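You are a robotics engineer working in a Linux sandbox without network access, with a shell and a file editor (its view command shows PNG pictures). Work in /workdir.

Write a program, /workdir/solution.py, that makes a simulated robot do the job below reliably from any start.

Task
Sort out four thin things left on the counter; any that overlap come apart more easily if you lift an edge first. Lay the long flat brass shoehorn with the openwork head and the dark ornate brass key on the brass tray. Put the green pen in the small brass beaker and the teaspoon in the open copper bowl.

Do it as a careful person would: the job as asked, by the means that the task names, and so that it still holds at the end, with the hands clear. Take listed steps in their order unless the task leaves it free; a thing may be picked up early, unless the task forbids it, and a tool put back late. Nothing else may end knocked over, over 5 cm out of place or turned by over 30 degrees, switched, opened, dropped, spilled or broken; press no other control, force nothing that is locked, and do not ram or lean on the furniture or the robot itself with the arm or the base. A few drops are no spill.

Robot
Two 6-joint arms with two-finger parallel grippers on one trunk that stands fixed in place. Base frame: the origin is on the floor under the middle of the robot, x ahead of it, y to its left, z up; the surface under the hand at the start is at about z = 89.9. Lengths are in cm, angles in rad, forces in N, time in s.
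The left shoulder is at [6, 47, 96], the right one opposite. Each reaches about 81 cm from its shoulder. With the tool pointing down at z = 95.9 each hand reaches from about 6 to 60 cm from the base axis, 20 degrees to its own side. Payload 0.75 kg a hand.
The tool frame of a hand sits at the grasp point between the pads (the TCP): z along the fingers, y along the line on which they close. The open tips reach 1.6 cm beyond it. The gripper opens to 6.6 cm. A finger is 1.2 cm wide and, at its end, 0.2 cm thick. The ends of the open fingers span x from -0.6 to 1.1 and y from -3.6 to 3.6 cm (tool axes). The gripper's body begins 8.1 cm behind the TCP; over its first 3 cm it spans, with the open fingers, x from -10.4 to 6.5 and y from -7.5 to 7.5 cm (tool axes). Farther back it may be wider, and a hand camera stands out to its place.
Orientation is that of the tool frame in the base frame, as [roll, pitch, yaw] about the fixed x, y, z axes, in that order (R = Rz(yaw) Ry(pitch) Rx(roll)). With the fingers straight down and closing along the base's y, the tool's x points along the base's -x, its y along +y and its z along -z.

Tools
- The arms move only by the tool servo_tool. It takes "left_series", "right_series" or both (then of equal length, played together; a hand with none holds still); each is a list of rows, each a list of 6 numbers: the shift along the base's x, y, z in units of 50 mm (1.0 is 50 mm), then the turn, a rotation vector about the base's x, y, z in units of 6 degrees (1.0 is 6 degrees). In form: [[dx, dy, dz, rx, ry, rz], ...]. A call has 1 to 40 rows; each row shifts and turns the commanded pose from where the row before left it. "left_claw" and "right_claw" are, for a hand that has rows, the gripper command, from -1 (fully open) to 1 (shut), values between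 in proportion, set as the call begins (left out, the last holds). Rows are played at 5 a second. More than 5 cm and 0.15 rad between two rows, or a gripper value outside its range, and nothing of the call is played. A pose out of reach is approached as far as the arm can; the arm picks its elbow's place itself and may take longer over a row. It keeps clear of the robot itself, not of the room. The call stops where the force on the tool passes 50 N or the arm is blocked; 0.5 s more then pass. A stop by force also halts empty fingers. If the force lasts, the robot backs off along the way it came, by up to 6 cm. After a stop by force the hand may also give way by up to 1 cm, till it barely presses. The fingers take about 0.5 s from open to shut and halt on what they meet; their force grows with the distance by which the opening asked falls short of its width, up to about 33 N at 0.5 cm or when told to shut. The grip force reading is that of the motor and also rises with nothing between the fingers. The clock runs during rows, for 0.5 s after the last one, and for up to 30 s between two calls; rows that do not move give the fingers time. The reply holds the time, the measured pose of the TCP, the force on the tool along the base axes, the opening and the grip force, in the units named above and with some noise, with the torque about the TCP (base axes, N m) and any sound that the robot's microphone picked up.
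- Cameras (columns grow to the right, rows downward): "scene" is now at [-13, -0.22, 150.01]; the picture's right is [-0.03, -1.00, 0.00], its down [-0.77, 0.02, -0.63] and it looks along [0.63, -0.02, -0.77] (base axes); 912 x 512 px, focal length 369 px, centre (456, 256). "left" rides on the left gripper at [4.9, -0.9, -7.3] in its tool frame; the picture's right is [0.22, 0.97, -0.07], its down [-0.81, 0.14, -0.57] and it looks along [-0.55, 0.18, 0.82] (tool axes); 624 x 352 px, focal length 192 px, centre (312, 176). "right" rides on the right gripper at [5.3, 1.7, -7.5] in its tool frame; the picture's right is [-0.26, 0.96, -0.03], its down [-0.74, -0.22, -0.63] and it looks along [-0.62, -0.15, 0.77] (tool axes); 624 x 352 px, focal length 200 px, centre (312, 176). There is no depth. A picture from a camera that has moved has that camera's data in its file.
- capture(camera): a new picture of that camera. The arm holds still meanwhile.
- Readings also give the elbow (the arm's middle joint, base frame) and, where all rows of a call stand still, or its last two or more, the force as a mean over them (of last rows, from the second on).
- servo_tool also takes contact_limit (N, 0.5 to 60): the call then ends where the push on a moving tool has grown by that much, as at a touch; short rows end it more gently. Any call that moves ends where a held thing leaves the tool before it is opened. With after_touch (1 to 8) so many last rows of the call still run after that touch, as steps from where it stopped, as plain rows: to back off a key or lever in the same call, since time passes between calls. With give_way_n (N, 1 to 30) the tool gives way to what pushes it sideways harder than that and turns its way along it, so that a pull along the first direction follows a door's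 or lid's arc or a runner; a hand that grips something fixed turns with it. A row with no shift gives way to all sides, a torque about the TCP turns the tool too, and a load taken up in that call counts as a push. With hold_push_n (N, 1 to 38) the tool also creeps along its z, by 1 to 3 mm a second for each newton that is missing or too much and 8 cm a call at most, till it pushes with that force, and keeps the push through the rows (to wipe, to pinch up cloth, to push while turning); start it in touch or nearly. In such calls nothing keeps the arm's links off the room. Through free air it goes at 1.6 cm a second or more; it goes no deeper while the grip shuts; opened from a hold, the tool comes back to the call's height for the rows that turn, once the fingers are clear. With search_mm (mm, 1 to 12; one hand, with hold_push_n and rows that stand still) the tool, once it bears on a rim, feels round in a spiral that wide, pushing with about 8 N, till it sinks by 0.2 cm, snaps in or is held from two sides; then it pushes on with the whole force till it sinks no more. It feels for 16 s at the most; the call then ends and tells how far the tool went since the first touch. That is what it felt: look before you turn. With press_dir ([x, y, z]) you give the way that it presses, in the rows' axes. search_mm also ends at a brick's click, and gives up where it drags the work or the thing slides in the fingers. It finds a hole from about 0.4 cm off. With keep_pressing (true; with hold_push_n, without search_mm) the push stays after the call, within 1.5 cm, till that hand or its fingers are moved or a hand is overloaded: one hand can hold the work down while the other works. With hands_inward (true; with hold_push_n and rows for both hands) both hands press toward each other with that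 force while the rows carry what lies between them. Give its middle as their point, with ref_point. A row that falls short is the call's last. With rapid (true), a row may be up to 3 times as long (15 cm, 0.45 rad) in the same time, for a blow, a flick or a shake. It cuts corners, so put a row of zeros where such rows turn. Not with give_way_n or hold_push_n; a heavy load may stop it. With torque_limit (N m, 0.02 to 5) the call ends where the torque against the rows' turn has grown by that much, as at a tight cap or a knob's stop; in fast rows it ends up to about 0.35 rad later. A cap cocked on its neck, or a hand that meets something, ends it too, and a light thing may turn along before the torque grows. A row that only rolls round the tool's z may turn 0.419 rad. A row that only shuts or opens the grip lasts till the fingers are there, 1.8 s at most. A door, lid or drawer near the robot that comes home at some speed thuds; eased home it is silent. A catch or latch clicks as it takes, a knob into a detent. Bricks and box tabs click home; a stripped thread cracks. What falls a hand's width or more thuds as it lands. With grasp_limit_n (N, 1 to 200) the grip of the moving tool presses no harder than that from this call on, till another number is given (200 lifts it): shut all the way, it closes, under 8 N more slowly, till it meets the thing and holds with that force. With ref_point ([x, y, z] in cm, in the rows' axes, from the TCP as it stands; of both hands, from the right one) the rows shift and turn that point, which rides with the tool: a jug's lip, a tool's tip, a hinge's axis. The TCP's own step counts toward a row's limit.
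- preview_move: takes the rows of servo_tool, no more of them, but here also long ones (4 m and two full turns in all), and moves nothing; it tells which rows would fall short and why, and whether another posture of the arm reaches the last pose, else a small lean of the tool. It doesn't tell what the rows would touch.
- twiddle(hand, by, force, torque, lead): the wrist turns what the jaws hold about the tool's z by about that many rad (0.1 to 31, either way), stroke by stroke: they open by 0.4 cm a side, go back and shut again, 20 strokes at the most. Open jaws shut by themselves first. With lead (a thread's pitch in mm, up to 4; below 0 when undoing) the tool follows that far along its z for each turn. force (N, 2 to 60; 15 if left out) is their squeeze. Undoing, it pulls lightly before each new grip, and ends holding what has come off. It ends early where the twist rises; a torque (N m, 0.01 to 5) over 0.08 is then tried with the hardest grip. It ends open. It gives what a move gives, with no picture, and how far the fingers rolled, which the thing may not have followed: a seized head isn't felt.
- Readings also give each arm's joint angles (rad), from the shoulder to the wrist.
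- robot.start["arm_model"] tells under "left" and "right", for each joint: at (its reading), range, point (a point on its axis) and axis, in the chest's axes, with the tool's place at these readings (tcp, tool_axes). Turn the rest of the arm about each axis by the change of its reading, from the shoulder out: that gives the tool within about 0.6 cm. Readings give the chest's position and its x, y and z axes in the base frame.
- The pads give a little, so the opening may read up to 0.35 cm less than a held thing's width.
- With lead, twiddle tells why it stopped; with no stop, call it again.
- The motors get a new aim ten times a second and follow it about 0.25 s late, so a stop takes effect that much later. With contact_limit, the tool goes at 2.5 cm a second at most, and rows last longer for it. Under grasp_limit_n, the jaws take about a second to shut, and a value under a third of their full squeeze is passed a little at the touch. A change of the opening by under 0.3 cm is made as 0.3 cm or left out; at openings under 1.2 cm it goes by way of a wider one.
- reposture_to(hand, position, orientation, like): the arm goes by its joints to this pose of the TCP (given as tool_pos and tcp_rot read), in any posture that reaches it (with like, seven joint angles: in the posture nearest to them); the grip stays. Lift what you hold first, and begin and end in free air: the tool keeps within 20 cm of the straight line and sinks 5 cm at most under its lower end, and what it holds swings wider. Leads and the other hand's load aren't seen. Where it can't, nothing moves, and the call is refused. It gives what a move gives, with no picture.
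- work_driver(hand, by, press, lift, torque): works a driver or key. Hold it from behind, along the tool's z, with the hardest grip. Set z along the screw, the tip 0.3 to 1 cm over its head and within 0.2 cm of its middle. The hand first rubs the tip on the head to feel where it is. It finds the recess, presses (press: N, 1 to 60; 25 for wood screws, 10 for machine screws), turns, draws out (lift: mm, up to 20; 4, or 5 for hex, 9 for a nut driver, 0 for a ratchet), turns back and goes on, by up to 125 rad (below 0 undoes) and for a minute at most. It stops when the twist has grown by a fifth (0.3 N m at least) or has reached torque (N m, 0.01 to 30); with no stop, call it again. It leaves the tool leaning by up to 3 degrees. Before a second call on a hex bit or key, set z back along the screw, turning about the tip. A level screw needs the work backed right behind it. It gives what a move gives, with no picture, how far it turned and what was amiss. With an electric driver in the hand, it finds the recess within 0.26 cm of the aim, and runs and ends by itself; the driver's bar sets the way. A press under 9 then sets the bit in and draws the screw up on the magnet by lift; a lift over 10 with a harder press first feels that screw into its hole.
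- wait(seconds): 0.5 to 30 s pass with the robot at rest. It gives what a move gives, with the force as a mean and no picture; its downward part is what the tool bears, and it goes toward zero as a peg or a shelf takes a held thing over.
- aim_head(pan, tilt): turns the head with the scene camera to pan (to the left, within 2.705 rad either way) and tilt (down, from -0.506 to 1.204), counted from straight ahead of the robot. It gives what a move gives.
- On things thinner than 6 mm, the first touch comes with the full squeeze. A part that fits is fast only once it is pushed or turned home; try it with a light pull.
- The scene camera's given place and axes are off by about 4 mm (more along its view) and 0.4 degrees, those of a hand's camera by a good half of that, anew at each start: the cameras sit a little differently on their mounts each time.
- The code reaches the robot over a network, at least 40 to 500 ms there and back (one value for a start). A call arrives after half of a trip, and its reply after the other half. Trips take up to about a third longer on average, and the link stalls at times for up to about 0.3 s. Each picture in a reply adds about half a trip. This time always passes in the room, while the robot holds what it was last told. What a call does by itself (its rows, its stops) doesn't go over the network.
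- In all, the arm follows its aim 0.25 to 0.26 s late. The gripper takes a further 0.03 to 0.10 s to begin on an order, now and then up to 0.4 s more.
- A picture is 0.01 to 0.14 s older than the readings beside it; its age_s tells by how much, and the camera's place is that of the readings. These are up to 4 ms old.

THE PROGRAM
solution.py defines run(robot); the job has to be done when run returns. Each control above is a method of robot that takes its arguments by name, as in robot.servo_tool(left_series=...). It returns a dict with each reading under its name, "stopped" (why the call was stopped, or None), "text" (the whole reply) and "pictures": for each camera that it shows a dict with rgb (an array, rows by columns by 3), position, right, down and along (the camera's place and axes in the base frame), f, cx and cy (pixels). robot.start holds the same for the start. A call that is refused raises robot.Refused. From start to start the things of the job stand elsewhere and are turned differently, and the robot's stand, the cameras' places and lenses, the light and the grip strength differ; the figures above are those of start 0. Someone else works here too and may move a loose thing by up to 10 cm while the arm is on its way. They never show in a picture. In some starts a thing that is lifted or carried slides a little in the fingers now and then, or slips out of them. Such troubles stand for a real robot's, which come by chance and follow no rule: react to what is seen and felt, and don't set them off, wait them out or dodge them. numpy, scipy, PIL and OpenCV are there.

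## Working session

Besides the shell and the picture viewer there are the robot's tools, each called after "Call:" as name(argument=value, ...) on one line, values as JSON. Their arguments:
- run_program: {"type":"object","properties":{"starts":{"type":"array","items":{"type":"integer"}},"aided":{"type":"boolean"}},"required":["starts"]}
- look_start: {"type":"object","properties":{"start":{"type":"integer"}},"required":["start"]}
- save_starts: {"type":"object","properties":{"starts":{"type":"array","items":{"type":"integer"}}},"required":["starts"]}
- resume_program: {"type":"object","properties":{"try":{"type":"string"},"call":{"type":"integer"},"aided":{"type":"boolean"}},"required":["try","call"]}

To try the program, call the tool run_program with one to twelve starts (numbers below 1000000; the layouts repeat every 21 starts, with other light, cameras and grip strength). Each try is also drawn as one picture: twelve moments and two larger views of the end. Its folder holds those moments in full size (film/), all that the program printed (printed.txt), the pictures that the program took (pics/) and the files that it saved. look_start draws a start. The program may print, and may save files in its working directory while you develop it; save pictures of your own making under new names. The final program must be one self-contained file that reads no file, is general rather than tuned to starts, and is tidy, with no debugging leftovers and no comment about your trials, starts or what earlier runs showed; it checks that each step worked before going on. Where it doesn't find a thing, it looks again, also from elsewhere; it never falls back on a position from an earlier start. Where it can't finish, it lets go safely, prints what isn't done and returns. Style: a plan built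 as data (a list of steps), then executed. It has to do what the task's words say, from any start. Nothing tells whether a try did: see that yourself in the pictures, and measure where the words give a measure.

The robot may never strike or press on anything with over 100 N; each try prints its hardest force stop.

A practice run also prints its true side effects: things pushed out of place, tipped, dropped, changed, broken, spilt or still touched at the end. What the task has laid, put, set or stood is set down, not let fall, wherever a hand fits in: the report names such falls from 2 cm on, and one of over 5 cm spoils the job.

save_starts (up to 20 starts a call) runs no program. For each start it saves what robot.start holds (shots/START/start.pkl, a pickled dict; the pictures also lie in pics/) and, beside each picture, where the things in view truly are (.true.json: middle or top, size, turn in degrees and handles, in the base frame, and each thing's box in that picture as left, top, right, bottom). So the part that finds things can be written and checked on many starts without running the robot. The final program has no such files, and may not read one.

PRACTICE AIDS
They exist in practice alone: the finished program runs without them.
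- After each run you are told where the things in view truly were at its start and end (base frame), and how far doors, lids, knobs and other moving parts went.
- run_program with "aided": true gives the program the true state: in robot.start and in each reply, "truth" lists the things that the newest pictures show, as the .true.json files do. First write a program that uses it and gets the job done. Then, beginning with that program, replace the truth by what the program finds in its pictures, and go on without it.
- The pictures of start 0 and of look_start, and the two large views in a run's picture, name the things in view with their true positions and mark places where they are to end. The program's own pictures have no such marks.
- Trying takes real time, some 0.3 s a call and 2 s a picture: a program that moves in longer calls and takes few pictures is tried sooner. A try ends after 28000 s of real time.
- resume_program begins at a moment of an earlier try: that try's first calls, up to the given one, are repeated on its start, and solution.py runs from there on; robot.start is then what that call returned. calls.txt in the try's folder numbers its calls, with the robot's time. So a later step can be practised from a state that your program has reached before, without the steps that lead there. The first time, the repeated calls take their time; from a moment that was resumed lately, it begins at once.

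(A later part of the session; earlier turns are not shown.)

View /workdir/tmp/m0.png

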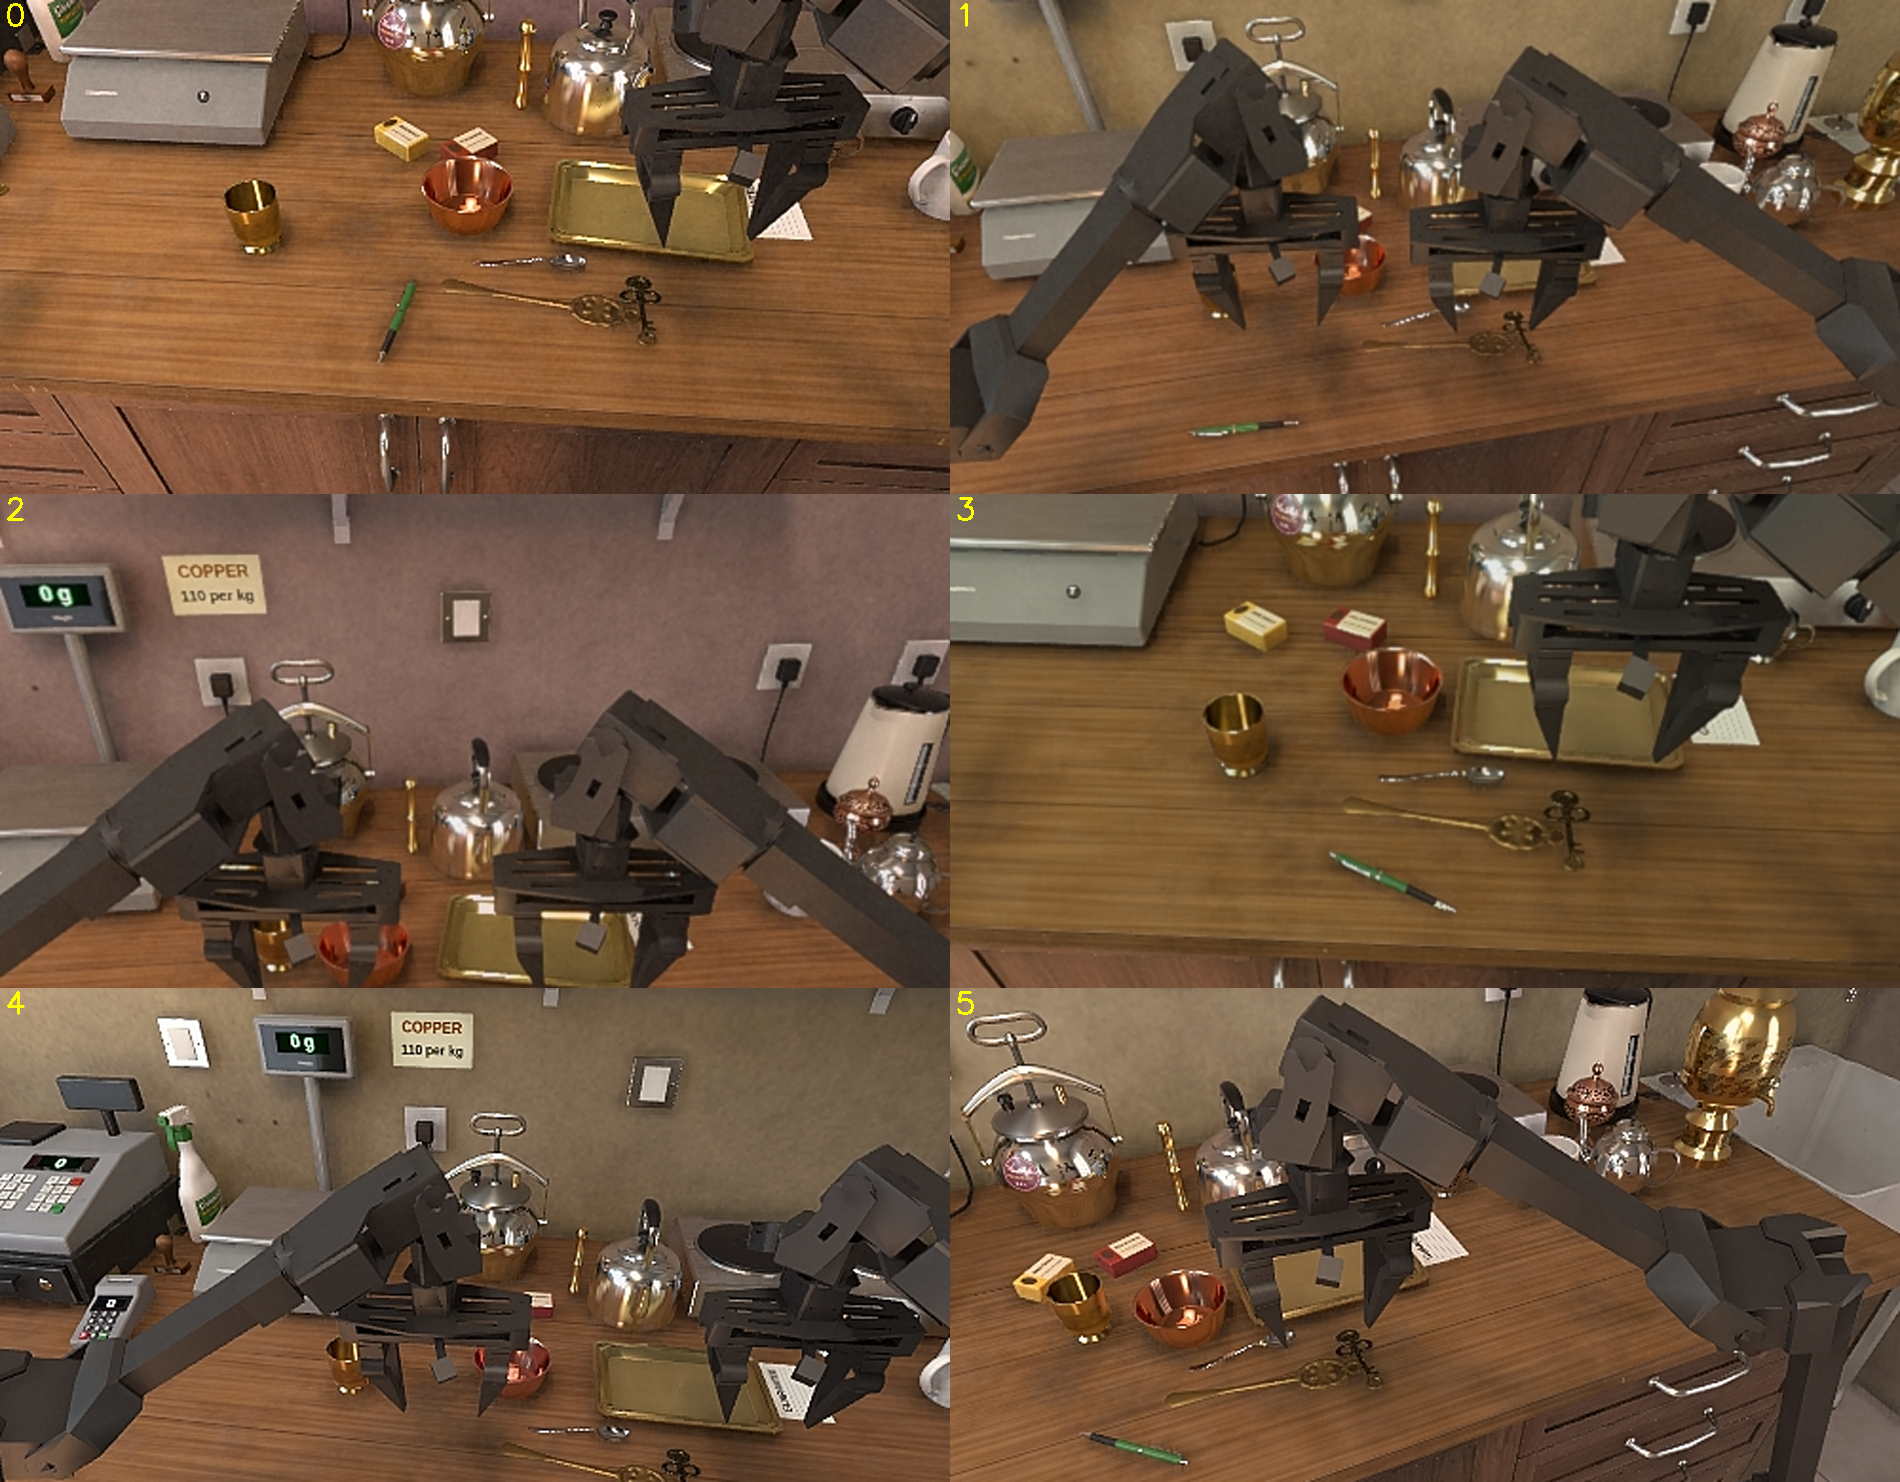

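```bash
cd /workdir; python3 -c "
import json,pickle,numpy as np,cv2
for s in range(20):
    d=pickle.load(open(f'shots/{s}/start.pkl','rb'))
    p=d['pictures']
    print(s,d['left_tool_pos'],d['right_tool_pos'],d['left_tcp_rot'],d['right_tcp_rot'],d['head pan, tilt'],p['scene']['position'],p['scene']['f'],p['scene']['rgb'].shape,p['left']['f'],p['right']['f'],d['chest position'])
print(d['text'])
from scipy.spatial.transform import Rotation as R
for s in range(20):
    d=pickle.load(open(f'shots/{s}/start.pkl','rb'))
    for h in ('left','right'):
        Rm=R.from_euler('xyz',d[h+'_tcp_rot']).as_matrix();p=d['pictures'][h]
        print(s,h,np.round(Rm.T@(p['position']-d[h+'_tool_pos']),1),np.round(Rm.T@p['right'],2),np.round(Rm.T@p['along'],2),end=' ')
    print()
im=cv2.imread('shots/0/pics/000_scene.png')[135:265,400:630]
a=cv2.resize(im,None,fx=7,fy=7,interpolation=cv2.INTER_CUBIC)
cv2.imwrite('tmp/z.png',a)
"
```

```text
0 [29.97, 47.02, 115.73] [28.78, -20.72, 116.06] [-3.14, -0.009, -3.142] [-3.133, -0.008, -3.14] [-0.028, 0.887] [-13.    -0.22 150.01] 369.0 (512, 912, 3) 192.1 200.4 [-0.02, 0.01, 95.99]
1 [28.07, 7.56, 115.55] [26.08, -12.64, 115.61] [3.133, -0.007, 3.14] [-3.133, -0.007, -3.14] [-0.066, 0.827] [-12.71  -0.53 150.47] 307.4 (512, 912, 3) 190.7 184.1 [0.0, 0.01, 96.0]
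2 [26.78, 11.36, 115.99] [26.87, -10.93, 116.08] [3.127, -0.007, -3.14] [-3.131, -0.005, 3.142] [-0.01, 0.6] [-1.1750e+01 -9.0000e-02  1.5241e+02] 361.5 (512, 912, 3) 213.5 192.0 [-0.01, -0.0, 96.0]
3 [30.01, 47.0, 116.05] [26.13, -12.73, 116.33] [3.138, -0.009, -3.14] [-3.131, -0.005, -3.14] [0.019, 0.888] [-13.     0.15 150.  ] 399.8 (512, 912, 3) 201.5 192.0 [-0.01, -0.0, 95.99]
4 [27.15, 10.47, 116.3] [29.6, -19.53, 116.39] [3.129, -0.007, 3.142] [-3.133, -0.007, 3.141] [0.176, 0.679] [-12.16   1.51 151.72] 314.2 (512, 912, 3) 200.8 209.2 [-0.02, 0.02, 95.99]
5 [30.05, 46.98, 116.83] [26.62, -11.67, 117.04] [3.14, -0.009, -3.141] [-3.13, -0.005, 3.141] [-0.337, 0.78] [-12.92  -2.72 150.87] 351.8 (512, 912, 3) 214.4 181.1 [-0.02, -0.0, 96.02]
6 [26.48, 12.05, 116.35] [25.44, -13.92, 116.36] [3.133, -0.005, -3.141] [-3.133, -0.004, 3.142] [0.014, 0.846] [-1.2780e+01  1.1000e-01  1.5033e+02] 317.2 (512, 912, 3) 208.9 195.5 [-0.0, 0.01, 96.0]
7 [26.13, 12.71, 116.09] [27.68, -8.72, 116.07] [3.131, -0.005, 3.142] [-3.131, -0.007, -3.14] [-0.124, 0.695] [-12.16  -1.06 151.58] 391.3 (512, 912, 3) 174.2 190.5 [-0.01, -0.0, 96.0]
8 [30.01, 47.06, 116.31] [27.81, -22.02, 116.65] [-3.14, -0.007, 3.142] [-3.135, -0.007, 3.142] [-0.07, 0.696] [-12.12  -0.61 151.56] 376.2 (512, 912, 3) 205.5 175.4 [-0.02, 0.01, 96.01]
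9 [30.44, 18.16, 115.18] [29.99, -47.1, 115.75] [3.134, -0.009, 3.142] [-3.14, -0.009, 3.14] [-0.126, 0.852] [-12.87  -0.99 150.28] 383.3 (512, 912, 3) 185.2 205.8 [-0.01, -0.01, 96.0]
10 [25.85, 13.25, 116.27] [26.51, -11.76, 116.33] [3.131, -0.007, 3.14] [-3.133, -0.007, -3.138] [-0.222, 0.813] [-12.81  -1.77 150.58] 332.9 (512, 912, 3) 213.7 191.6 [0.0, -0.0, 95.99]
11 [30.06, 46.98, 116.61] [25.71, -13.53, 116.88] [3.14, -0.007, -3.14] [-3.129, -0.005, -3.14] [-0.215, 0.616] [-12.    -1.89 152.27] 347.4 (512, 912, 3) 196.9 205.4 [-0.01, 0.01, 95.99]
12 [26.96, 10.85, 116.12] [25.79, -13.28, 116.16] [3.13, -0.007, 3.139] [-3.131, -0.007, -3.142] [0.106, 0.74] [-12.32   0.9  151.19] 381.8 (512, 912, 3) 202.2 218.3 [-0.01, 0.01, 96.01]
13 [30.87, 17.52, 116.08] [26.36, -12.17, 116.06] [3.133, -0.007, 3.14] [-3.131, -0.005, -3.14] [-0.284, 0.819] [-12.96  -2.26 150.55] 374.4 (512, 912, 3) 215.9 217.1 [-0.0, 0.01, 96.02]
14 [26.3, 12.36, 115.93] [26.77, -11.16, 115.92] [3.129, -0.007, 3.142] [-3.131, -0.008, -3.141] [-0.03, 0.688] [-12.07  -0.26 151.64] 356.4 (512, 912, 3) 173.5 189.5 [-0.0, 0.02, 95.99]
15 [27.73, 8.65, 115.74] [25.75, -13.42, 115.78] [3.131, -0.009, 3.14] [-3.131, -0.007, -3.141] [-0.077, 0.824] [-12.7   -0.61 150.5 ] 356.0 (512, 912, 3) 206.5 186.2 [0.0, 0.02, 95.99]
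16 [26.41, 12.09, 116.62] [27.59, -9.05, 116.5] [3.133, -0.007, 3.14] [-3.13, -0.007, -3.14] [-0.126, 0.794] [-12.55  -1.03 150.72] 362.2 (512, 912, 3) 189.8 180.7 [-0.0, 0.0, 95.99]
17 [30.05, 47.01, 116.69] [29.83, -19.26, 116.87] [-3.14, -0.005, -3.141] [-3.129, -0.009, -3.142] [-0.171, 0.679] [-12.16  -1.48 151.72] 377.0 (512, 912, 3) 190.1 192.8 [0.0, -0.01, 95.98]
18 [30.04, 47.03, 116.88] [28.3, -21.45, 117.13] [-3.14, -0.009, 3.141] [-3.133, -0.005, 3.142] [-0.295, 0.787] [-12.84  -2.38 150.8 ] 421.9 (512, 912, 3) 179.0 214.6 [0.01, -0.01, 96.01]
19 [30.06, 46.99, 116.33] [30.57, -18.0, 116.59] [3.14, -0.007, -3.14] [-3.131, -0.007, 3.142] [0.042, 0.716] [-12.18   0.35 151.4 ] 416.6 (512, 912, 3) 213.9 179.5 [-0.01, 0.0, 96.01]
time: 0.0
left_tool_pos: [30.06, 46.99, 116.33]
left_tcp_rot: [3.14, -0.007, -3.14]
left_wrist_force: [-0.1, -0.3, 0.7]
left_torque: [-0.01, 0.04, -0.04]
left_gripper_width: 6.61
left_grasp_force: 0.0
left_joint angles: [0.002, -0.33, 0.0, 1.562, -0.002, 1.918, 0.002]
left_elbow: [1.9, 47.01, 126.29]
right_tool_pos: [30.57, -18.0, 116.59]
right_tcp_rot: [-3.131, -0.007, 3.142]
right_wrist_force: [-0.7, -0.6, 0.5]
right_torque: [0.06, -0.05, 0.03]
right_gripper_width: 6.61
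right_grasp_force: 0.1
right_joint angles: [0.867, 0.162, 0.0, 0.998, 0.0, 1.993, 0.867]
right_elbow: [12.89, -38.81, 124.61]
chest position: [-0.01, 0.0, 96.01]
chest axes: [[1.0, 0.0, 0.0], [0.0, 1.0, 0.0], [0.0, 0.0, 1.0]]
head pan, tilt: [0.042, 0.716]
0 left [ 4.9 -0.9 -7.2] [ 0.22  0.97 -0.07] [-0.55  0.18  0.82] 0 right [ 5.3  1.7 -7.5] [-0.26  0.96 -0.03] [-0.62 -0.15  0.77] 
1 left [ 4.5 -1.2 -7. ] [ 0.36  0.93 -0.01] [-0.56  0.22  0.8 ] 1 right [ 5.5  1.5 -7.2] [-0.24  0.97  0.05] [-0.6  -0.19  0.78] 
2 left [ 5.6 -1.3 -7.4] [ 0.18  0.98 -0.02] [-0.56  0.12  0.82] 2 right [ 4.9  1.2 -7.1] [-0.21  0.98  0.01] [-0.56 -0.12  0.82] 
3 left [ 4.8 -0.8 -6.8] [0.28 0.96 0.06] [-0.55  0.11  0.83] 3 right [ 5.7  1.5 -7.5] [-0.18  0.98  0.01] [-0.56 -0.11  0.82] 
4 left [ 5.4 -1.2 -7. ] [ 0.18  0.98 -0.01] [-0.52  0.11  0.85] 4 right [ 4.9  1.3 -7.1] [-0.3   0.95  0.05] [-0.51 -0.2   0.84] 
5 left [ 5.2 -1.3 -7.2] [ 0.21  0.98 -0.01] [-0.53  0.13  0.84] 5 right [ 5.   0.9 -7.2] [-0.33  0.94 -0.06] [-0.52 -0.13  0.85] 
6 left [ 5.2 -1.7 -7. ] [0.23 0.97 0.02] [-0.65  0.14  0.75] 6 right [ 5.2  2.  -7.4] [-0.19  0.98 -0.03] [-0.54 -0.08  0.84] 
7 left [ 5. -1. -7.] [0.19 0.98 0.01] [-0.6   0.11  0.79] 7 right [ 5.6  1.8 -7.5] [-0.31  0.95 -0.03] [-0.55 -0.15  0.82] 
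8 left [ 5.7 -1.  -7.2] [ 0.24  0.97 -0.  ] [-0.64  0.16  0.75] 8 right [ 5.1  0.8 -7. ] [-0.31  0.95 -0.02] [-0.58 -0.17  0.8 ] 
9 left [ 4.9 -1.7 -7.4] [ 0.33  0.94 -0.01] [-0.61  0.23  0.76] 9 right [ 5.1  1.6 -7.2] [-0.16  0.99  0.02] [-0.62 -0.11  0.78] 
10 left [ 5.1 -1.6 -7.2] [0.35 0.94 0.04] [-0.6   0.19  0.77] 10 right [ 5.1  1.3 -6.9] [-0.25  0.96 -0.08] [-0.63 -0.1   0.77] 
11 left [ 4.8 -1.5 -6.9] [ 0.26  0.97 -0.02] [-0.53  0.16  0.83] 11 right [ 5.3  1.  -7.1] [-0.3   0.95 -0.04] [-0.53 -0.14  0.84] 
12 left [ 5.3 -1.8 -7.1] [ 0.24  0.97 -0.03] [-0.63  0.18  0.75] 12 right [ 5.8  1.  -7.4] [-0.28  0.95 -0.1 ] [-0.65 -0.11  0.75] 
13 left [ 4.6 -1.6 -7. ] [ 0.29  0.96 -0.02] [-0.54  0.18  0.82] 13 right [ 4.7  1.5 -7.2] [-0.34  0.94 -0.02] [-0.6  -0.2   0.78] 
14 left [ 4.7 -1.3 -7.1] [ 0.17  0.99 -0.03] [-0.53  0.11  0.84] 14 right [ 4.6  0.7 -6.9] [-0.19  0.98  0.01] [-0.56 -0.11  0.82] 
15 left [ 5.2 -1.8 -7.1] [0.3  0.95 0.05] [-0.57  0.13  0.81] 15 right [ 5.3  1.3 -6.9] [-0.25  0.97 -0.06] [-0.59 -0.1   0.8 ] 
16 left [ 4.9 -1.3 -7. ] [0.18 0.98 0.01] [-0.58  0.1   0.81] 16 right [ 4.8  0.8 -6.9] [-0.32  0.95 -0.01] [-0.57 -0.19  0.8 ] 
17 left [ 4.4 -1.1 -6.9] [ 0.25  0.97 -0.01] [-0.59  0.16  0.79] 17 right [ 5.1  1.6 -7.2] [-0.23  0.97  0.02] [-0.54 -0.14  0.83] 
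18 left [ 5.5 -1.7 -7.3] [0.28 0.96 0.03] [-0.52  0.12  0.84] 18 right [ 5.2  1.3 -7.4] [-0.31  0.95 -0.07] [-0.53 -0.11  0.84] 
19 left [ 5.2 -1.6 -7. ] [0.25 0.97 0.  ] [-0.59  0.15  0.79] 19 right [ 5.1  1.  -7.1] [-0.2   0.98  0.07] [-0.62 -0.18  0.76] 
```

View /workdir/tmp/z.png

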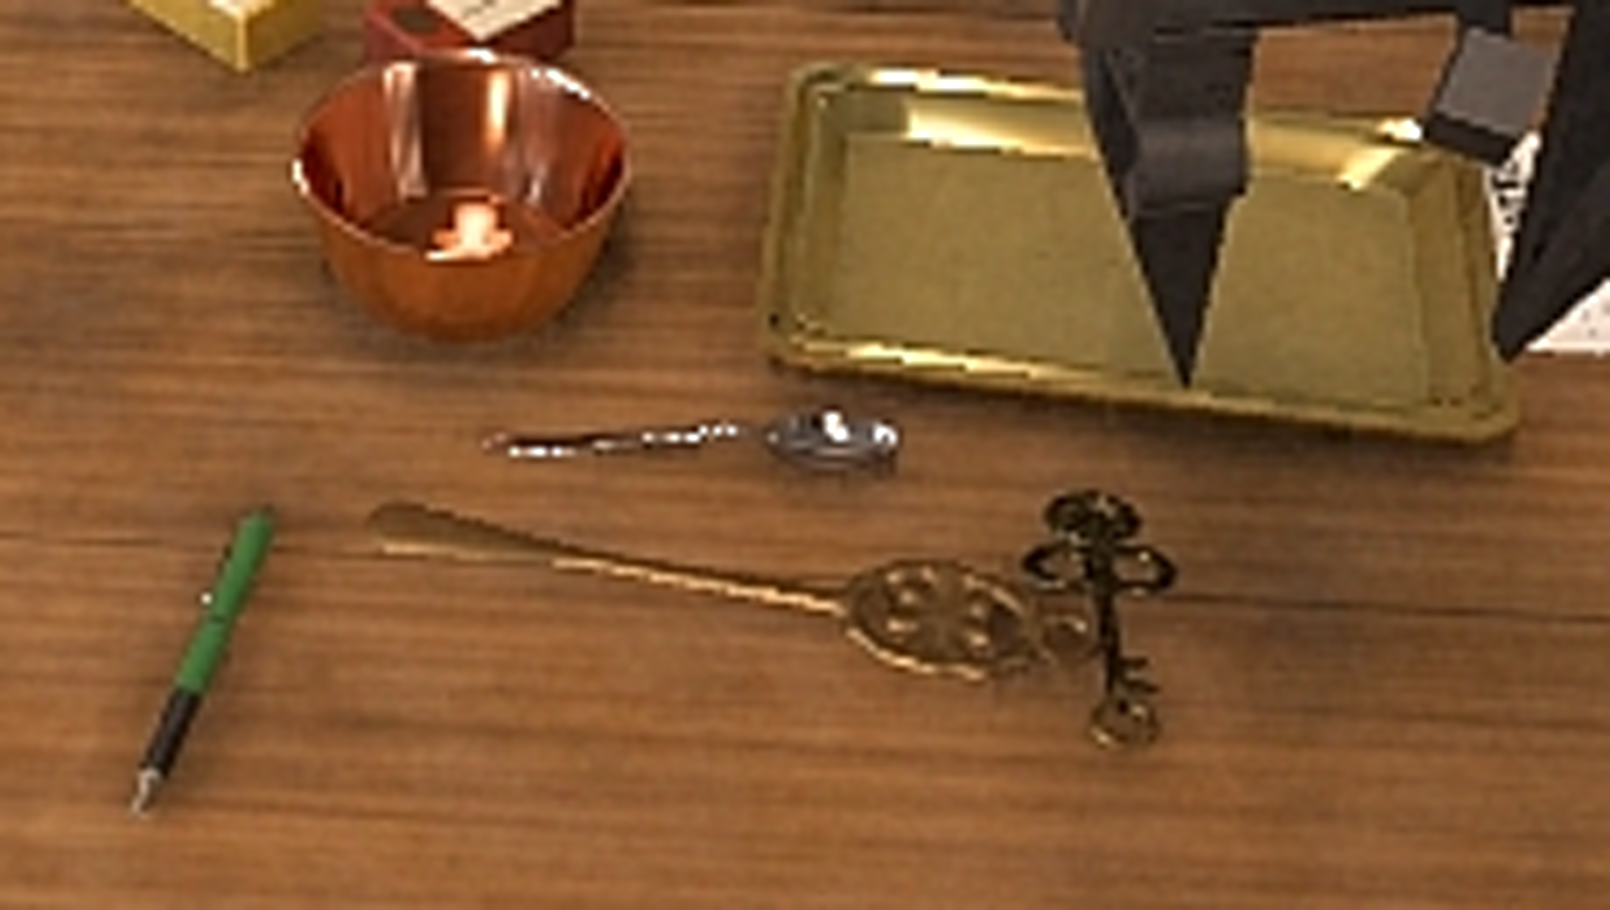

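```bash
cd /workdir; cat > solution.py <<'EOF'
import numpy as np, pickle, time
from scipy.spatial.transform import Rotation as Rot
np.set_printoptions(precision=2, suppress=True)
LOG=[]
def pose(r,h): return np.array(r[h+'_tool_pos']), Rot.from_euler('xyz', r[h+'_tcp_rot']).as_matrix()
def down(yaw, lean=0):
    return Rot.from_euler('z',yaw,degrees=True).as_matrix()@np.diag([-1.,1,-1])@Rot.from_euler('y',lean,degrees=True).as_matrix()
def run(robot):
    cmd={h:pose(robot.start,h) for h in ('left','right')}
    T={t['name']:t for t in robot.start['truth']}
    def show(tag,r,h):
        p,R=pose(r,h)
        print(tag,'t',r['time'],'cmd',cmd[h][0],'err',p-cmd[h][0],'rot',Rot.from_matrix(R@cmd[h][1].T).as_rotvec(degrees=True),'F',r[h+'_wrist_force'],r[h+'_torque'],'w',r[h+'_gripper_width'],r[h+'_grasp_force'],r['stopped'],list(r['pictures']))
        LOG.append((tag,r))
    def go(h,p,R,tag='',step=3,extra=0,**k):
        p=np.array(p,float); d=p-cmd[h][0]; w=Rot.from_matrix(R@cmd[h][1].T).as_rotvec(degrees=True)
        n=int(max(1,np.ceil(np.linalg.norm(d)/step),np.ceil(np.linalg.norm(w)/7)))
        rows=[list(map(float,np.r_[d/5/n,w/6/n]))]*n+[[0.]*6]*extra
        if 'claw' in k: k[h+'_claw']=k.pop('claw')
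        r=robot.servo_tool(**{h+'_series':rows},**k); cmd[h]=(p,R); show(tag,r,h); return r
    def cap(c,tag):
        r=robot.capture(camera=c); LOG.append((tag,r)); return r
    r=go('right',[30,-45,116],down(0),'park'); print(r['text']); print(r.keys())
    r=robot.aim_head(pan=0.0,tilt=0.78); print(r['text'], list(r['pictures']))
    r=cap('scene','scene'); print(r['text'])
    z0=T['pen']['foot_top_z'][0]
    k=np.array(T['brass big key']['centre'])
    go('right',[k[0],k[1],z0+12],down(-6),'above key',claw=0); cap('right','key12')
    go('right',[k[0],k[1],z0+12],down(-6),'same',extra=2)
    go('right',[k[0],k[1],z0+12],down(-6),'same',extra=2)
    go('right',[k[0],k[1],z0+5],down(-6),'above key'); cap('right','key5'); cap('scene','key5')
    go('right',[40,-33,z0+5],down(-6),'free'); 
    for dz in np.arange(4,-0.1,-0.33):
        r=go('right',[40,-33,z0+dz],down(-6),'dz %.2f'%dz,extra=2)
        if r['stopped']: print(r['text']); break
    cap('right','touch'); cap('scene','touch')
    go('right',[40,-33,z0+5],down(-6),'up')
    r=go('right',[40,-33,z0-0.5],down(-6),'contact',step=0.4,contact_limit=4); print(r['text'])
    r=go('right',[40,-33,z0-0.5],down(-6),'still',extra=2)
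    r=go('right',[40,-33,z0+4.5],down(-6),'up5',extra=2)
    p,R=pose(r,'right'); cmd['right']=(p,cmd['right'][1])
    s=np.array(T['brass shoehorn']['centre'])
    go('right',[s[0],s[1],z0+12],down(74),'above horn'); cap('right','horn12')
    go('right',[s[0],s[1],z0+5],down(74),'above horn',claw=1); cap('right','horn5'); cap('scene','horn5')
    go('right',[s[0]-1,s[1]-3.5,z0+5],down(74,-25),'above horn lean',claw=0.3); cap('right','horn5l'); cap('scene','horn5l')
    s=np.array(T['teaspoon']['centre'])
    go('right',[s[0],s[1],z0+7],down(84,-25),'above spoon',claw=-1); cap('right','spoon7')
    print(robot.preview_move(right_series=[[3,3,0,0,0,0],[2,0,0,0,0,0]])['text'])
    go('right',[30,-45,116],down(0),'park')
    pickle.dump(LOG,open('log.pkl','wb'))
EOF
```

```text
(no output)
```

Call:
run_program(starts=[0], aided=true)

```text
start 0: the program ran to its end; ended at 56 s after 42 calls; force stops 0; side effects: none; picture: runs/002_start0/film.png
truly, at the start (base frame, cm): brass big key middle [44.7, -24.6, 90.2], turned -96.0 degrees; tarnished brass tray middle [62.5, -28.7, 90.7], turned -101.0 degrees; teaspoon middle [52.8, -11.8, 90.6], turned -96.0 degrees; copper weighing bowl middle [63.3, -4.5, 92.4], turned -6.0 degrees; brass shoehorn middle [46.4, -12.4, 90.2], turned -16.0 degrees; pen middle [43.4, 4.5, 90.4], turned 163.0 degrees; brass beaker middle [57.8, 22.2, 93.7], turned -98.0 degrees; gift card middle [49.2, 75.4, 90.0], turned -16.0 degrees
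truly, at the end (base frame, cm): brass big key middle [44.7, -24.6, 90.2], turned -96.0 degrees; tarnished brass tray middle [62.5, -28.7, 90.7], turned -101.0 degrees; teaspoon middle [52.8, -11.8, 90.6], turned -96.0 degrees; copper weighing bowl middle [63.3, -4.5, 92.4], turned -6.0 degrees; brass shoehorn middle [46.4, -12.4, 90.2], turned -16.0 degrees; pen middle [43.4, 4.5, 90.4], turned 163.0 degrees; brass beaker middle [57.8, 22.2, 93.7], turned -98.0 degrees; guarantee card middle [63.4, -46.1, 90.0], turned -6.0 degrees; gift card middle [49.2, 75.4, 90.0], turned -16.0 degrees
truly, parts that move: left hot plate heat dial turns from 210 (shut) to 0 (open) degrees: 210 at the start, 210 to 210 on the way, 210 at the end; counter kettle bail turns from 0 (shut) to 70 (open) degrees: 0 at the start, 0 to 0 on the way, 0 at the end; top right unit drawer slides from 0 (shut) to 475 (open) mm: 0 at the start, 0 to 0 on the way, 0 at the end; right stock cupboard door turns from 0 (shut) to 108 (open) degrees: 0 at the start, 0 to 0 on the way, 0 at the end
3 -0.1 ] F [-0.9, -0.5, -9.0] [0.11, -0.26, -0.01] w 3.3 0.1 None []
contact t 37.6 cmd [ 40.  -33.   89.4] err [-0.25 -0.23  4.3 ] rot [-0.12  0.82 -0.11] F [-0.9, 0.8, -0.5] [0.05, -0.36, 0.04] w 3.3 0.1 stopped in row 4 (right hand): the force on the tool changed by as much as was asked; the commanded pose now lies on the row's line, as far along as the tool got []
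time: 37.6
left_tool_pos: [29.97, 47.02, 115.73]
left_tcp_rot: [-3.14, -0.009, -3.142]
left_wrist_force: [-0.9, 0.0, -0.9]
left_torque: [-0.02, -0.24, -0.01]
left_gripper_width: 6.6
left_grasp_force: 0.1
left_joint angles: [-0.002, -0.337, 0.0, 1.588, 0.002, 1.901, -0.003]
left_elbow: [1.73, 47.01, 126.31]
right_tool_pos: [39.75, -33.23, 93.7]
right_tcp_rot: [-3.138, -0.014, 3.035]
right_wrist_force: [-0.9, 0.8, -0.5]
right_torque: [0.05, -0.36, 0.04]
right_gripper_width: 3.3
right_grasp_force: 0.1
right_joint angles: [0.386, 0.103, 0.0, 1.862, 0.005, 1.189, 0.489]
right_elbow: [14.4, -43.62, 125.21]
right joints allow a turn about the tool's z of: [2.443, -3.491]
chest position: [0.02, 0.0, 96.01]
chest axes: [[1.0, 0.0, 0.0], [0.0, 1.0, 0.0], [0.0, 0.0, 1.0]]
head pan, tilt: [0.0, 0.78]
stopped in row 4 (right hand): the force on the tool changed by as much as was asked; the commanded pose now lies on the row's line, as far along as the tool got
still t 39.1 cmd [ 40.  -33.   89.4] err [-0.14 -0.16  4.27] rot [ 0.07  0.4  -0.11] F [9.7, 2.3, 2.6] [-0.07, 0.33, 0.04] w 3.3 0.0 None []
up5 t 40.7 cmd [ 40.  -33.   94.4] err [-0.34 -0.24  3.44] rot [-0.43  1.66 -0.1 ] F [-1.8, -0.1, -9.4] [0.22, -0.3, 0.02] w 3.3 0.1 None []
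above horn t 44.0 cmd [ 46.4 -12.4 101.9] err [0.34 0.03 0.71] rot [ 0.09  1.32 -0.52] F [-20.8, -17.9, -10.2] [0.09, -0.16, -0.01] w 3.3 0.1 None []
above horn t 46.0 cmd [ 46.4 -12.4  94.9] err [ 0.2  -0.01 -1.  ] rot [-1.2   2.65 -0.21] F [24.2, 19.9, 3.0] [-0.13, 0.26, -0.02] w 0.0 26.1 None []
above horn lean t 48.6 cmd [ 45.4 -15.9  94.9] err [ 0.24  0.13 -0.42] rot [-1.05  2.41  0.39] F [16.0, 10.1, 0.7] [-0.2, 0.19, 0.08] w 2.31 0.1 None []
above spoon t 51.1 cmd [ 52.8 -11.8  96.9] err [-0.12  0.08  0.8 ] rot [-0.14  1.46 -0.17] F [-21.5, -11.2, -5.8] [0.17, -0.13, -0.12] w 6.6 0.0 None []
right hand would fall short: row 1, 2 (row 1: the arm is stretched; short by 17.6 cm and 0.0 rad; no clear posture reaches the last pose from here)
park t 55.8 cmd [ 30. -45. 116.] err [0.71 0.23 0.49] rot [0.77 1.26 0.37] F [0.5, 0.8, -8.1] [0.14, -0.3, 0.05] w 6.6 0.0 None []
```

```bash
cd /workdir; ls -R runs/002_start0; grep -v '^left_\|^chest\|^head' runs/002_start0/printed.txt | head -90; head -20 runs/002_start0/calls.txt | cut -c1-200
```

```text
runs/002_start0:
calls.txt
film
film.png
log.pkl
pics
printed.txt
solution.py

runs/002_start0/film:
00_0s.png
01_4s.png
02_9s.png
03_19s.png
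04_25s.png
05_31s.png
06_35s.png
07_41s.png
08_46s.png
09_50s.png
10_56s.png
11_56s.png

runs/002_start0/pics:
000_left.json
000_left.png
000_right.json
000_right.png
000_scene.json
000_scene.png
003_scene.json
003_scene.png
005_right.json
005_right.png
010_right.json
010_right.png
011_scene.json
011_scene.png
029_right.json
029_right.png
030_scene.json
030_scene.png
037_right.json
037_right.png
040_right.json
040_right.png
041_scene.json
041_scene.png
043_right.json
043_right.png
044_scene.json
044_scene.png
046_right.json
046_right.png
park t 2.5 cmd [ 30. -45. 116.] err [ 0.23 -0.02 -0.02] rot [ 0.32  0.63 -0.03] F [11.7, 1.6, 10.0] [-0.09, -0.01, -0.08] w 6.6 0.0 None []
time: 2.5
right_tool_pos: [30.23, -45.02, 115.98]
right_tcp_rot: [3.136, -0.011, -3.142]
right_wrist_force: [11.7, 1.6, 10.0]
right_torque: [-0.09, -0.01, -0.08]
right_gripper_width: 6.6
right_grasp_force: 0.0
right_joint angles: [0.075, -0.323, 0.0, 1.567, 0.007, 1.909, 0.077]
right_elbow: [2.12, -47.3, 126.31]
right joints allow a turn about the tool's z of: [2.967, -2.967]
dict_keys(['stopped', 'text', 'time', 'left_tool_pos', 'left_tcp_rot', 'left_wrist_force', 'left_torque', 'left_gripper_width', 'left_grasp_force', 'left_joint angles', 'left_elbow', 'right_tool_pos', 'right_tcp_rot', 'right_wrist_force', 'right_torque', 'right_gripper_width', 'right_grasp_force', 'right_joint angles', 'right_elbow', "right joints allow a turn about the tool's z of", 'chest position', 'chest axes', 'head pan, tilt', 'truth', 'pictures'])
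time: 3.9
right_tool_pos: [30.21, -45.17, 115.99]
right_tcp_rot: [3.135, -0.012, 3.14]
right_wrist_force: [10.0, 0.8, 7.4]
right_torque: [-0.07, -0.08, -0.03]
right_gripper_width: 6.6
right_grasp_force: 0.0
right_joint angles: [0.07, -0.323, 0.0, 1.569, 0.007, 1.909, 0.073]
right_elbow: [2.12, -47.3, 126.31]
taken
above key t 7.3 cmd [ 44.7 -24.6 101.9] err [-0.55 -0.41 -0.12] rot [0.13 0.39 0.41] F [-14.4, -8.2, -5.4] [-0.22, 0.31, 0.03] w 3.3 0.1 None []
same t 9.3 cmd [ 44.7 -24.6 101.9] err [-0.47 -0.31 -0.18] rot [0.13 0.39 0.41] F [-15.4, -8.7, -5.6] [-0.15, 0.29, 0.08] w 3.3 0.0 None []
same t 10.8 cmd [ 44.7 -24.6 101.9] err [-0.47 -0.31 -0.18] rot [0.13 0.39 0.41] F [-14.4, -9.3, -5.8] [-0.13, 0.33, 0.06] w 3.3 0.1 None []
above key t 12.2 cmd [ 44.7 -24.6  94.9] err [-0.2  -0.08  0.35] rot [ 0.51 -0.4  -0.11] F [3.9, 0.4, 6.1] [-0.08, 0.28, 0.04] w 3.3 0.1 None []
free t 14.9 cmd [ 40.  -33.   94.9] err [-0.18 -0.04 -0.71] rot [-0.26  1.12 -0.22] F [14.5, 6.9, 0.6] [-0.16, 0.3, -0.04] w 3.3 0.0 None []
dz 4.00 t 16.4 cmd [ 40.  -33.   93.9] err [-0.23 -0.24 -0.29] rot [-0.02  0.64 -0.22] F [10.3, 4.3, 3.2] [-0.13, 0.33, 0.02] w 3.3 0.0 None []
dz 3.67 t 17.8 cmd [ 40.   -33.    93.57] err [-0.23 -0.25 -0.18] rot [ 0.02  0.4  -0.16] F [9.0, 4.3, 3.4] [-0.18, 0.3, -0.03] w 3.3 0.1 None []
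dz 3.34 t 19.3 cmd [ 40.   -33.    93.24] err [-0.21 -0.25 -0.  ] rot [ 0.22  0.09 -0.16] F [7.2, 3.1, 3.5] [-0.17, 0.29, -0.02] w 3.3 0.1 None []
dz 3.01 t 20.7 cmd [ 40.   -33.    92.91] err [-0.19 -0.22  0.22] rot [ 0.31 -0.15 -0.22] F [4.8, 1.7, 5.4] [-0.15, 0.29, 0.01] w 3.3 0.2 None []
dz 2.68 t 22.2 cmd [ 40.   -33.    92.58] err [-0.15 -0.22  0.43] rot [ 0.35 -0.33 -0.22] F [3.3, 1.4, 5.9] [-0.2, 0.3, 0.02] w 3.3 0.0 None []
dz 2.35 t 23.6 cmd [ 40.   -33.    92.25] err [-0.1  -0.19  0.48] rot [ 0.44 -0.51 -0.22] F [2.1, 1.2, 6.9] [-0.17, 0.33, -0.01] w 3.3 0.1 None []
dz 2.02 t 25.1 cmd [ 40.   -33.    91.92] err [-0.15 -0.22  0.48] rot [ 0.45 -0.45 -0.22] F [1.3, 1.0, 7.0] [-0.17, 0.3, -0.01] w 3.3 0.1 None []
dz 1.69 t 26.5 cmd [ 40.   -33.    91.59] err [-0.2  -0.24  0.57] rot [ 0.44 -0.51 -0.22] F [3.4, 1.4, 5.9] [-0.17, 0.29, 0.0] w 3.3 0.2 None []
dz 1.36 t 28.0 cmd [ 40.   -33.    91.26] err [-0.22 -0.24  0.48] rot [ 0.44 -0.51 -0.22] F [2.1, 0.6, 7.0] [-0.17, 0.31, 0.0] w 3.3 0.2 None []
dz 1.03 t 29.4 cmd [ 40.   -33.    90.93] err [-0.18 -0.25  0.64] rot [ 0.44 -0.51 -0.22] F [1.4, 0.3, 11.9] [-0.15, 0.4, 0.1] w 3.27 0.0 None []
dz 0.70 t 30.9 cmd [ 40.  -33.   90.6] err [-0.16 -0.24  0.95] rot [ 0.54 -0.63 -0.22] F [3.9, 0.3, 20.0] [-0.02, 0.55, 0.13] w 3.24 0.0 None []
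dz 0.37 t 32.3 cmd [ 40.   -33.    90.27] err [-0.15 -0.23  1.27] rot [ 0.53 -0.75 -0.1 ] F [-1.8, -0.8, 23.3] [0.0, 0.66, 0.1] w 3.21 0.0 None []
dz 0.04 t 33.8 cmd [ 40.   -33.    89.94] err [-0.14 -0.22  1.59] rot [ 0.62 -0.99  0.07] F [-2.3, -2.2, 30.3] [0.07, 0.83, 0.23] w 3.18 0.1 None []
up t 36.0 cmd [ 40.  -33.   94.9] err [-0.52 -0.35 -1.2 ] rot [-0.33  1.53 -0.1 ] F [-0.9, -0.5, -9.0] [0.11, -0.26, -0.01] w 3.3 0.1 None []
contact t 37.6 cmd [ 40.  -33.   89.4] err [-0.25 -0.23  4.3 ] rot [-0.12  0.82 -0.11] F [-0.9, 0.8, -0.5] [0.05, -0.36, 0.04] w 3.3 0.1 stopped in row 4 (right hand): the force on the tool changed by as much as was asked; the commanded pose now lies on the row's line, as far along as the tool got []
time: 37.6
right_tool_pos: [39.75, -33.23, 93.7]
right_tcp_rot: [-3.138, -0.014, 3.035]
right_wrist_force: [-0.9, 0.8, -0.5]
right_torque: [0.05, -0.36, 0.04]
right_gripper_width: 3.3
right_grasp_force: 0.1
right_joint angles: [0.386, 0.103, 0.0, 1.862, 0.005, 1.189, 0.489]
right_elbow: [14.4, -43.62, 125.21]
right joints allow a turn about the tool's z of: [2.443, -3.491]
stopped in row 4 (right hand): the force on the tool changed by as much as was asked; the commanded pose now lies on the row's line, as far along as the tool got
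still t 39.1 cmd [ 40.  -33.   89.4] err [-0.14 -0.16  4.27] rot [ 0.07  0.4  -0.11] F [9.7, 2.3, 2.6] [-0.07, 0.33, 0.04] w 3.3 0.0 None []
up5 t 40.7 cmd [ 40.  -33.   94.4] err [-0.34 -0.24  3.44] rot [-0.43  1.66 -0.1 ] F [-1.8, -0.1, -9.4] [0.22, -0.3, 0.02] w 3.3 0.1 None []
above horn t 44.0 cmd [ 46.4 -12.4 101.9] err [0.34 0.03 0.71] rot [ 0.09  1.32 -0.52] F [-20.8, -17.9, -10.2] [0.09, -0.16, -0.01] w 3.3 0.1 None []
above horn t 46.0 cmd [ 46.4 -12.4  94.9] err [ 0.2  -0.01 -1.  ] rot [-1.2   2.65 -0.21] F [24.2, 19.9, 3.0] [-0.13, 0.26, -0.02] w 0.0 26.1 None []
above horn lean t 48.6 cmd [ 45.4 -15.9  94.9] err [ 0.24  0.13 -0.42] rot [-1.05  2.41  0.39] F [16.0, 10.1, 0.7] [-0.2, 0.19, 0.08] w 2.31 0.1 None []
above spoon t 51.1 cmd [ 52.8 -11.8  96.9] err [-0.12  0.08  0.8 ] rot [-0.14  1.46 -0.17] F [-21.5, -11.2, -5.8] [0.17, -0.13, -0.12] w 6.6 0.0 None []
right hand would fall short: row 1, 2 (row 1: the arm is stretched; short by 17.6 cm and 0.0 rad; no clear posture reaches the last pose from here)
park t 55.8 cmd [ 30. -45. 116.] err [0.71 0.23 0.49] rot [0.77 1.26 0.37] F [0.5, 0.8, -8.1] [0.14, -0.3, 0.05] w 6.6 0.0 None []
1 2.5 s servo_tool
2 3.9 s aim_head
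3 4.3 s capture
4 7.3 s servo_tool
5 7.7 s capture
6 9.3 s servo_tool
7 10.8 s servo_tool
8 12.2 s servo_tool
9 12.6 s capture
10 13.1 s capture
11 14.9 s servo_tool
12 16.4 s servo_tool
13 17.8 s servo_tool
14 19.3 s servo_tool
15 20.7 s servo_tool
16 22.2 s servo_tool
17 23.6 s servo_tool
18 25.1 s servo_tool
19 26.5 s servo_tool
20 28.0 s servo_tool
```

View /workdir/runs/002_start0/film.png

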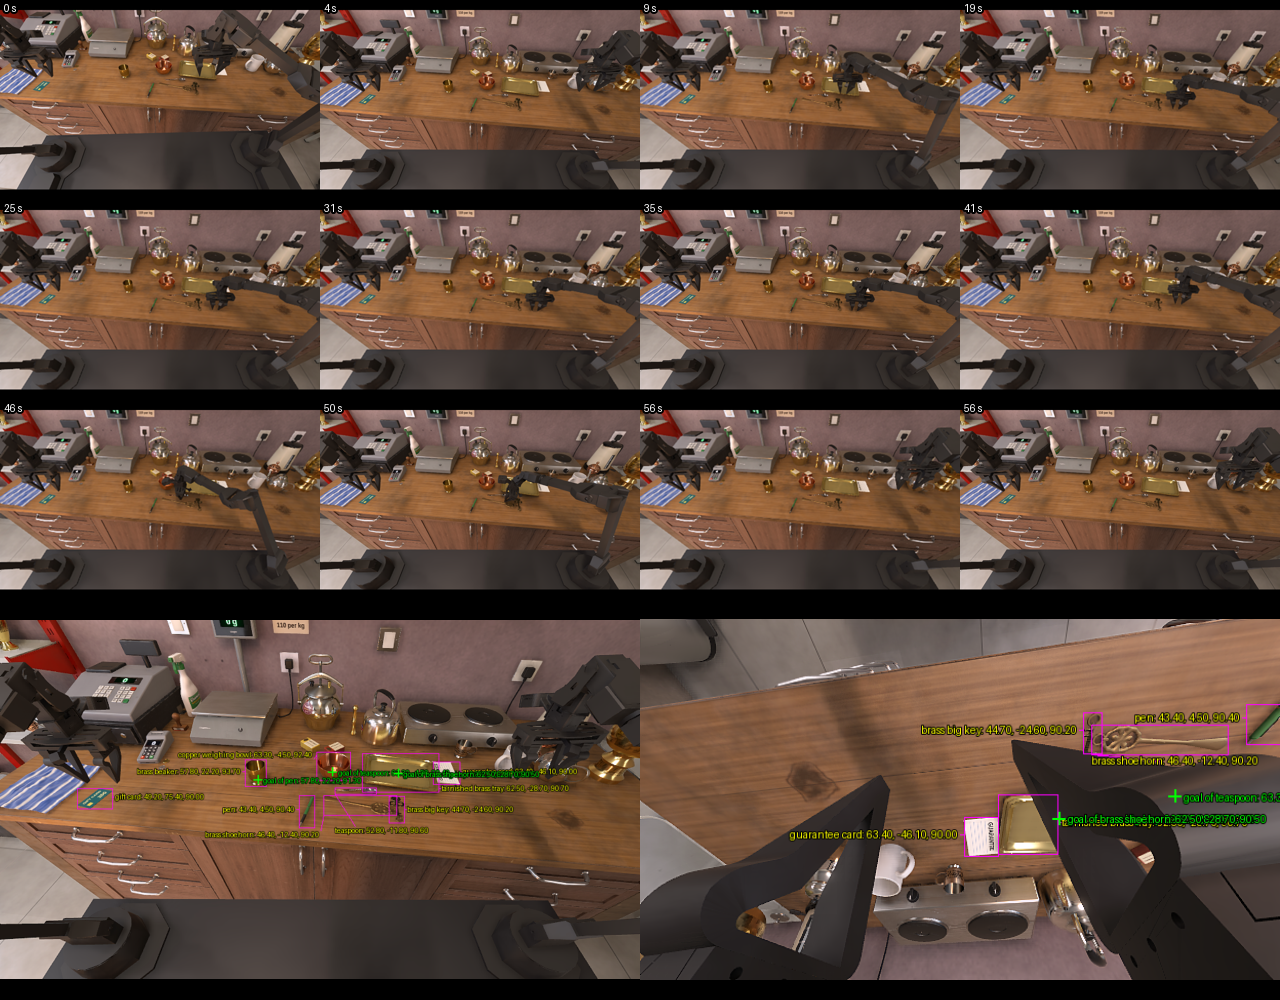

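```bash
cd /workdir; cat > mont.py <<'EOF'
import sys,cv2,numpy as np
def mont(ims,cols,out,labels=None,scale=1):
    r=[]
    H=max(i.shape[0] for i in ims);W=max(i.shape[1] for i in ims)
    for k,im in enumerate(ims):
        if im.ndim==2: im=cv2.cvtColor(im,cv2.COLOR_GRAY2BGR)
        c=np.zeros((H,W,3),np.uint8);c[:im.shape[0],:im.shape[1]]=im
        if scale!=1:c=cv2.resize(c,None,fx=scale,fy=scale,interpolation=cv2.INTER_CUBIC if scale>1 else cv2.INTER_AREA)
        if labels: cv2.putText(c,str(labels[k]),(3,15),0,.5,(0,255,255),1)
        r.append(c)
    while len(r)%cols:r.append(r[0]*0)
    cv2.imwrite(out,np.vstack([np.hstack(r[i:i+cols]) for i in range(0,len(r),cols)]))
if __name__=='__main__':
    fs=sys.argv[4:]
    mont([cv2.imread(f) for f in fs],int(sys.argv[2]),sys.argv[1],[f.split('/')[-1] for f in fs],float(sys.argv[3]))
EOF
python3 mont.py tmp/z.png 2 1.4 runs/002_start0/pics/0{05,10,29,37,40,43,46}_right.png
python3 -c "
from mont import *
mont([cv2.imread(f'runs/002_start0/pics/{n}_scene.png')[100:320,380:700] for n in ('011','030','041','044')],2,'tmp/z2.png',None,2.8)"
```

```text
(no output)
```

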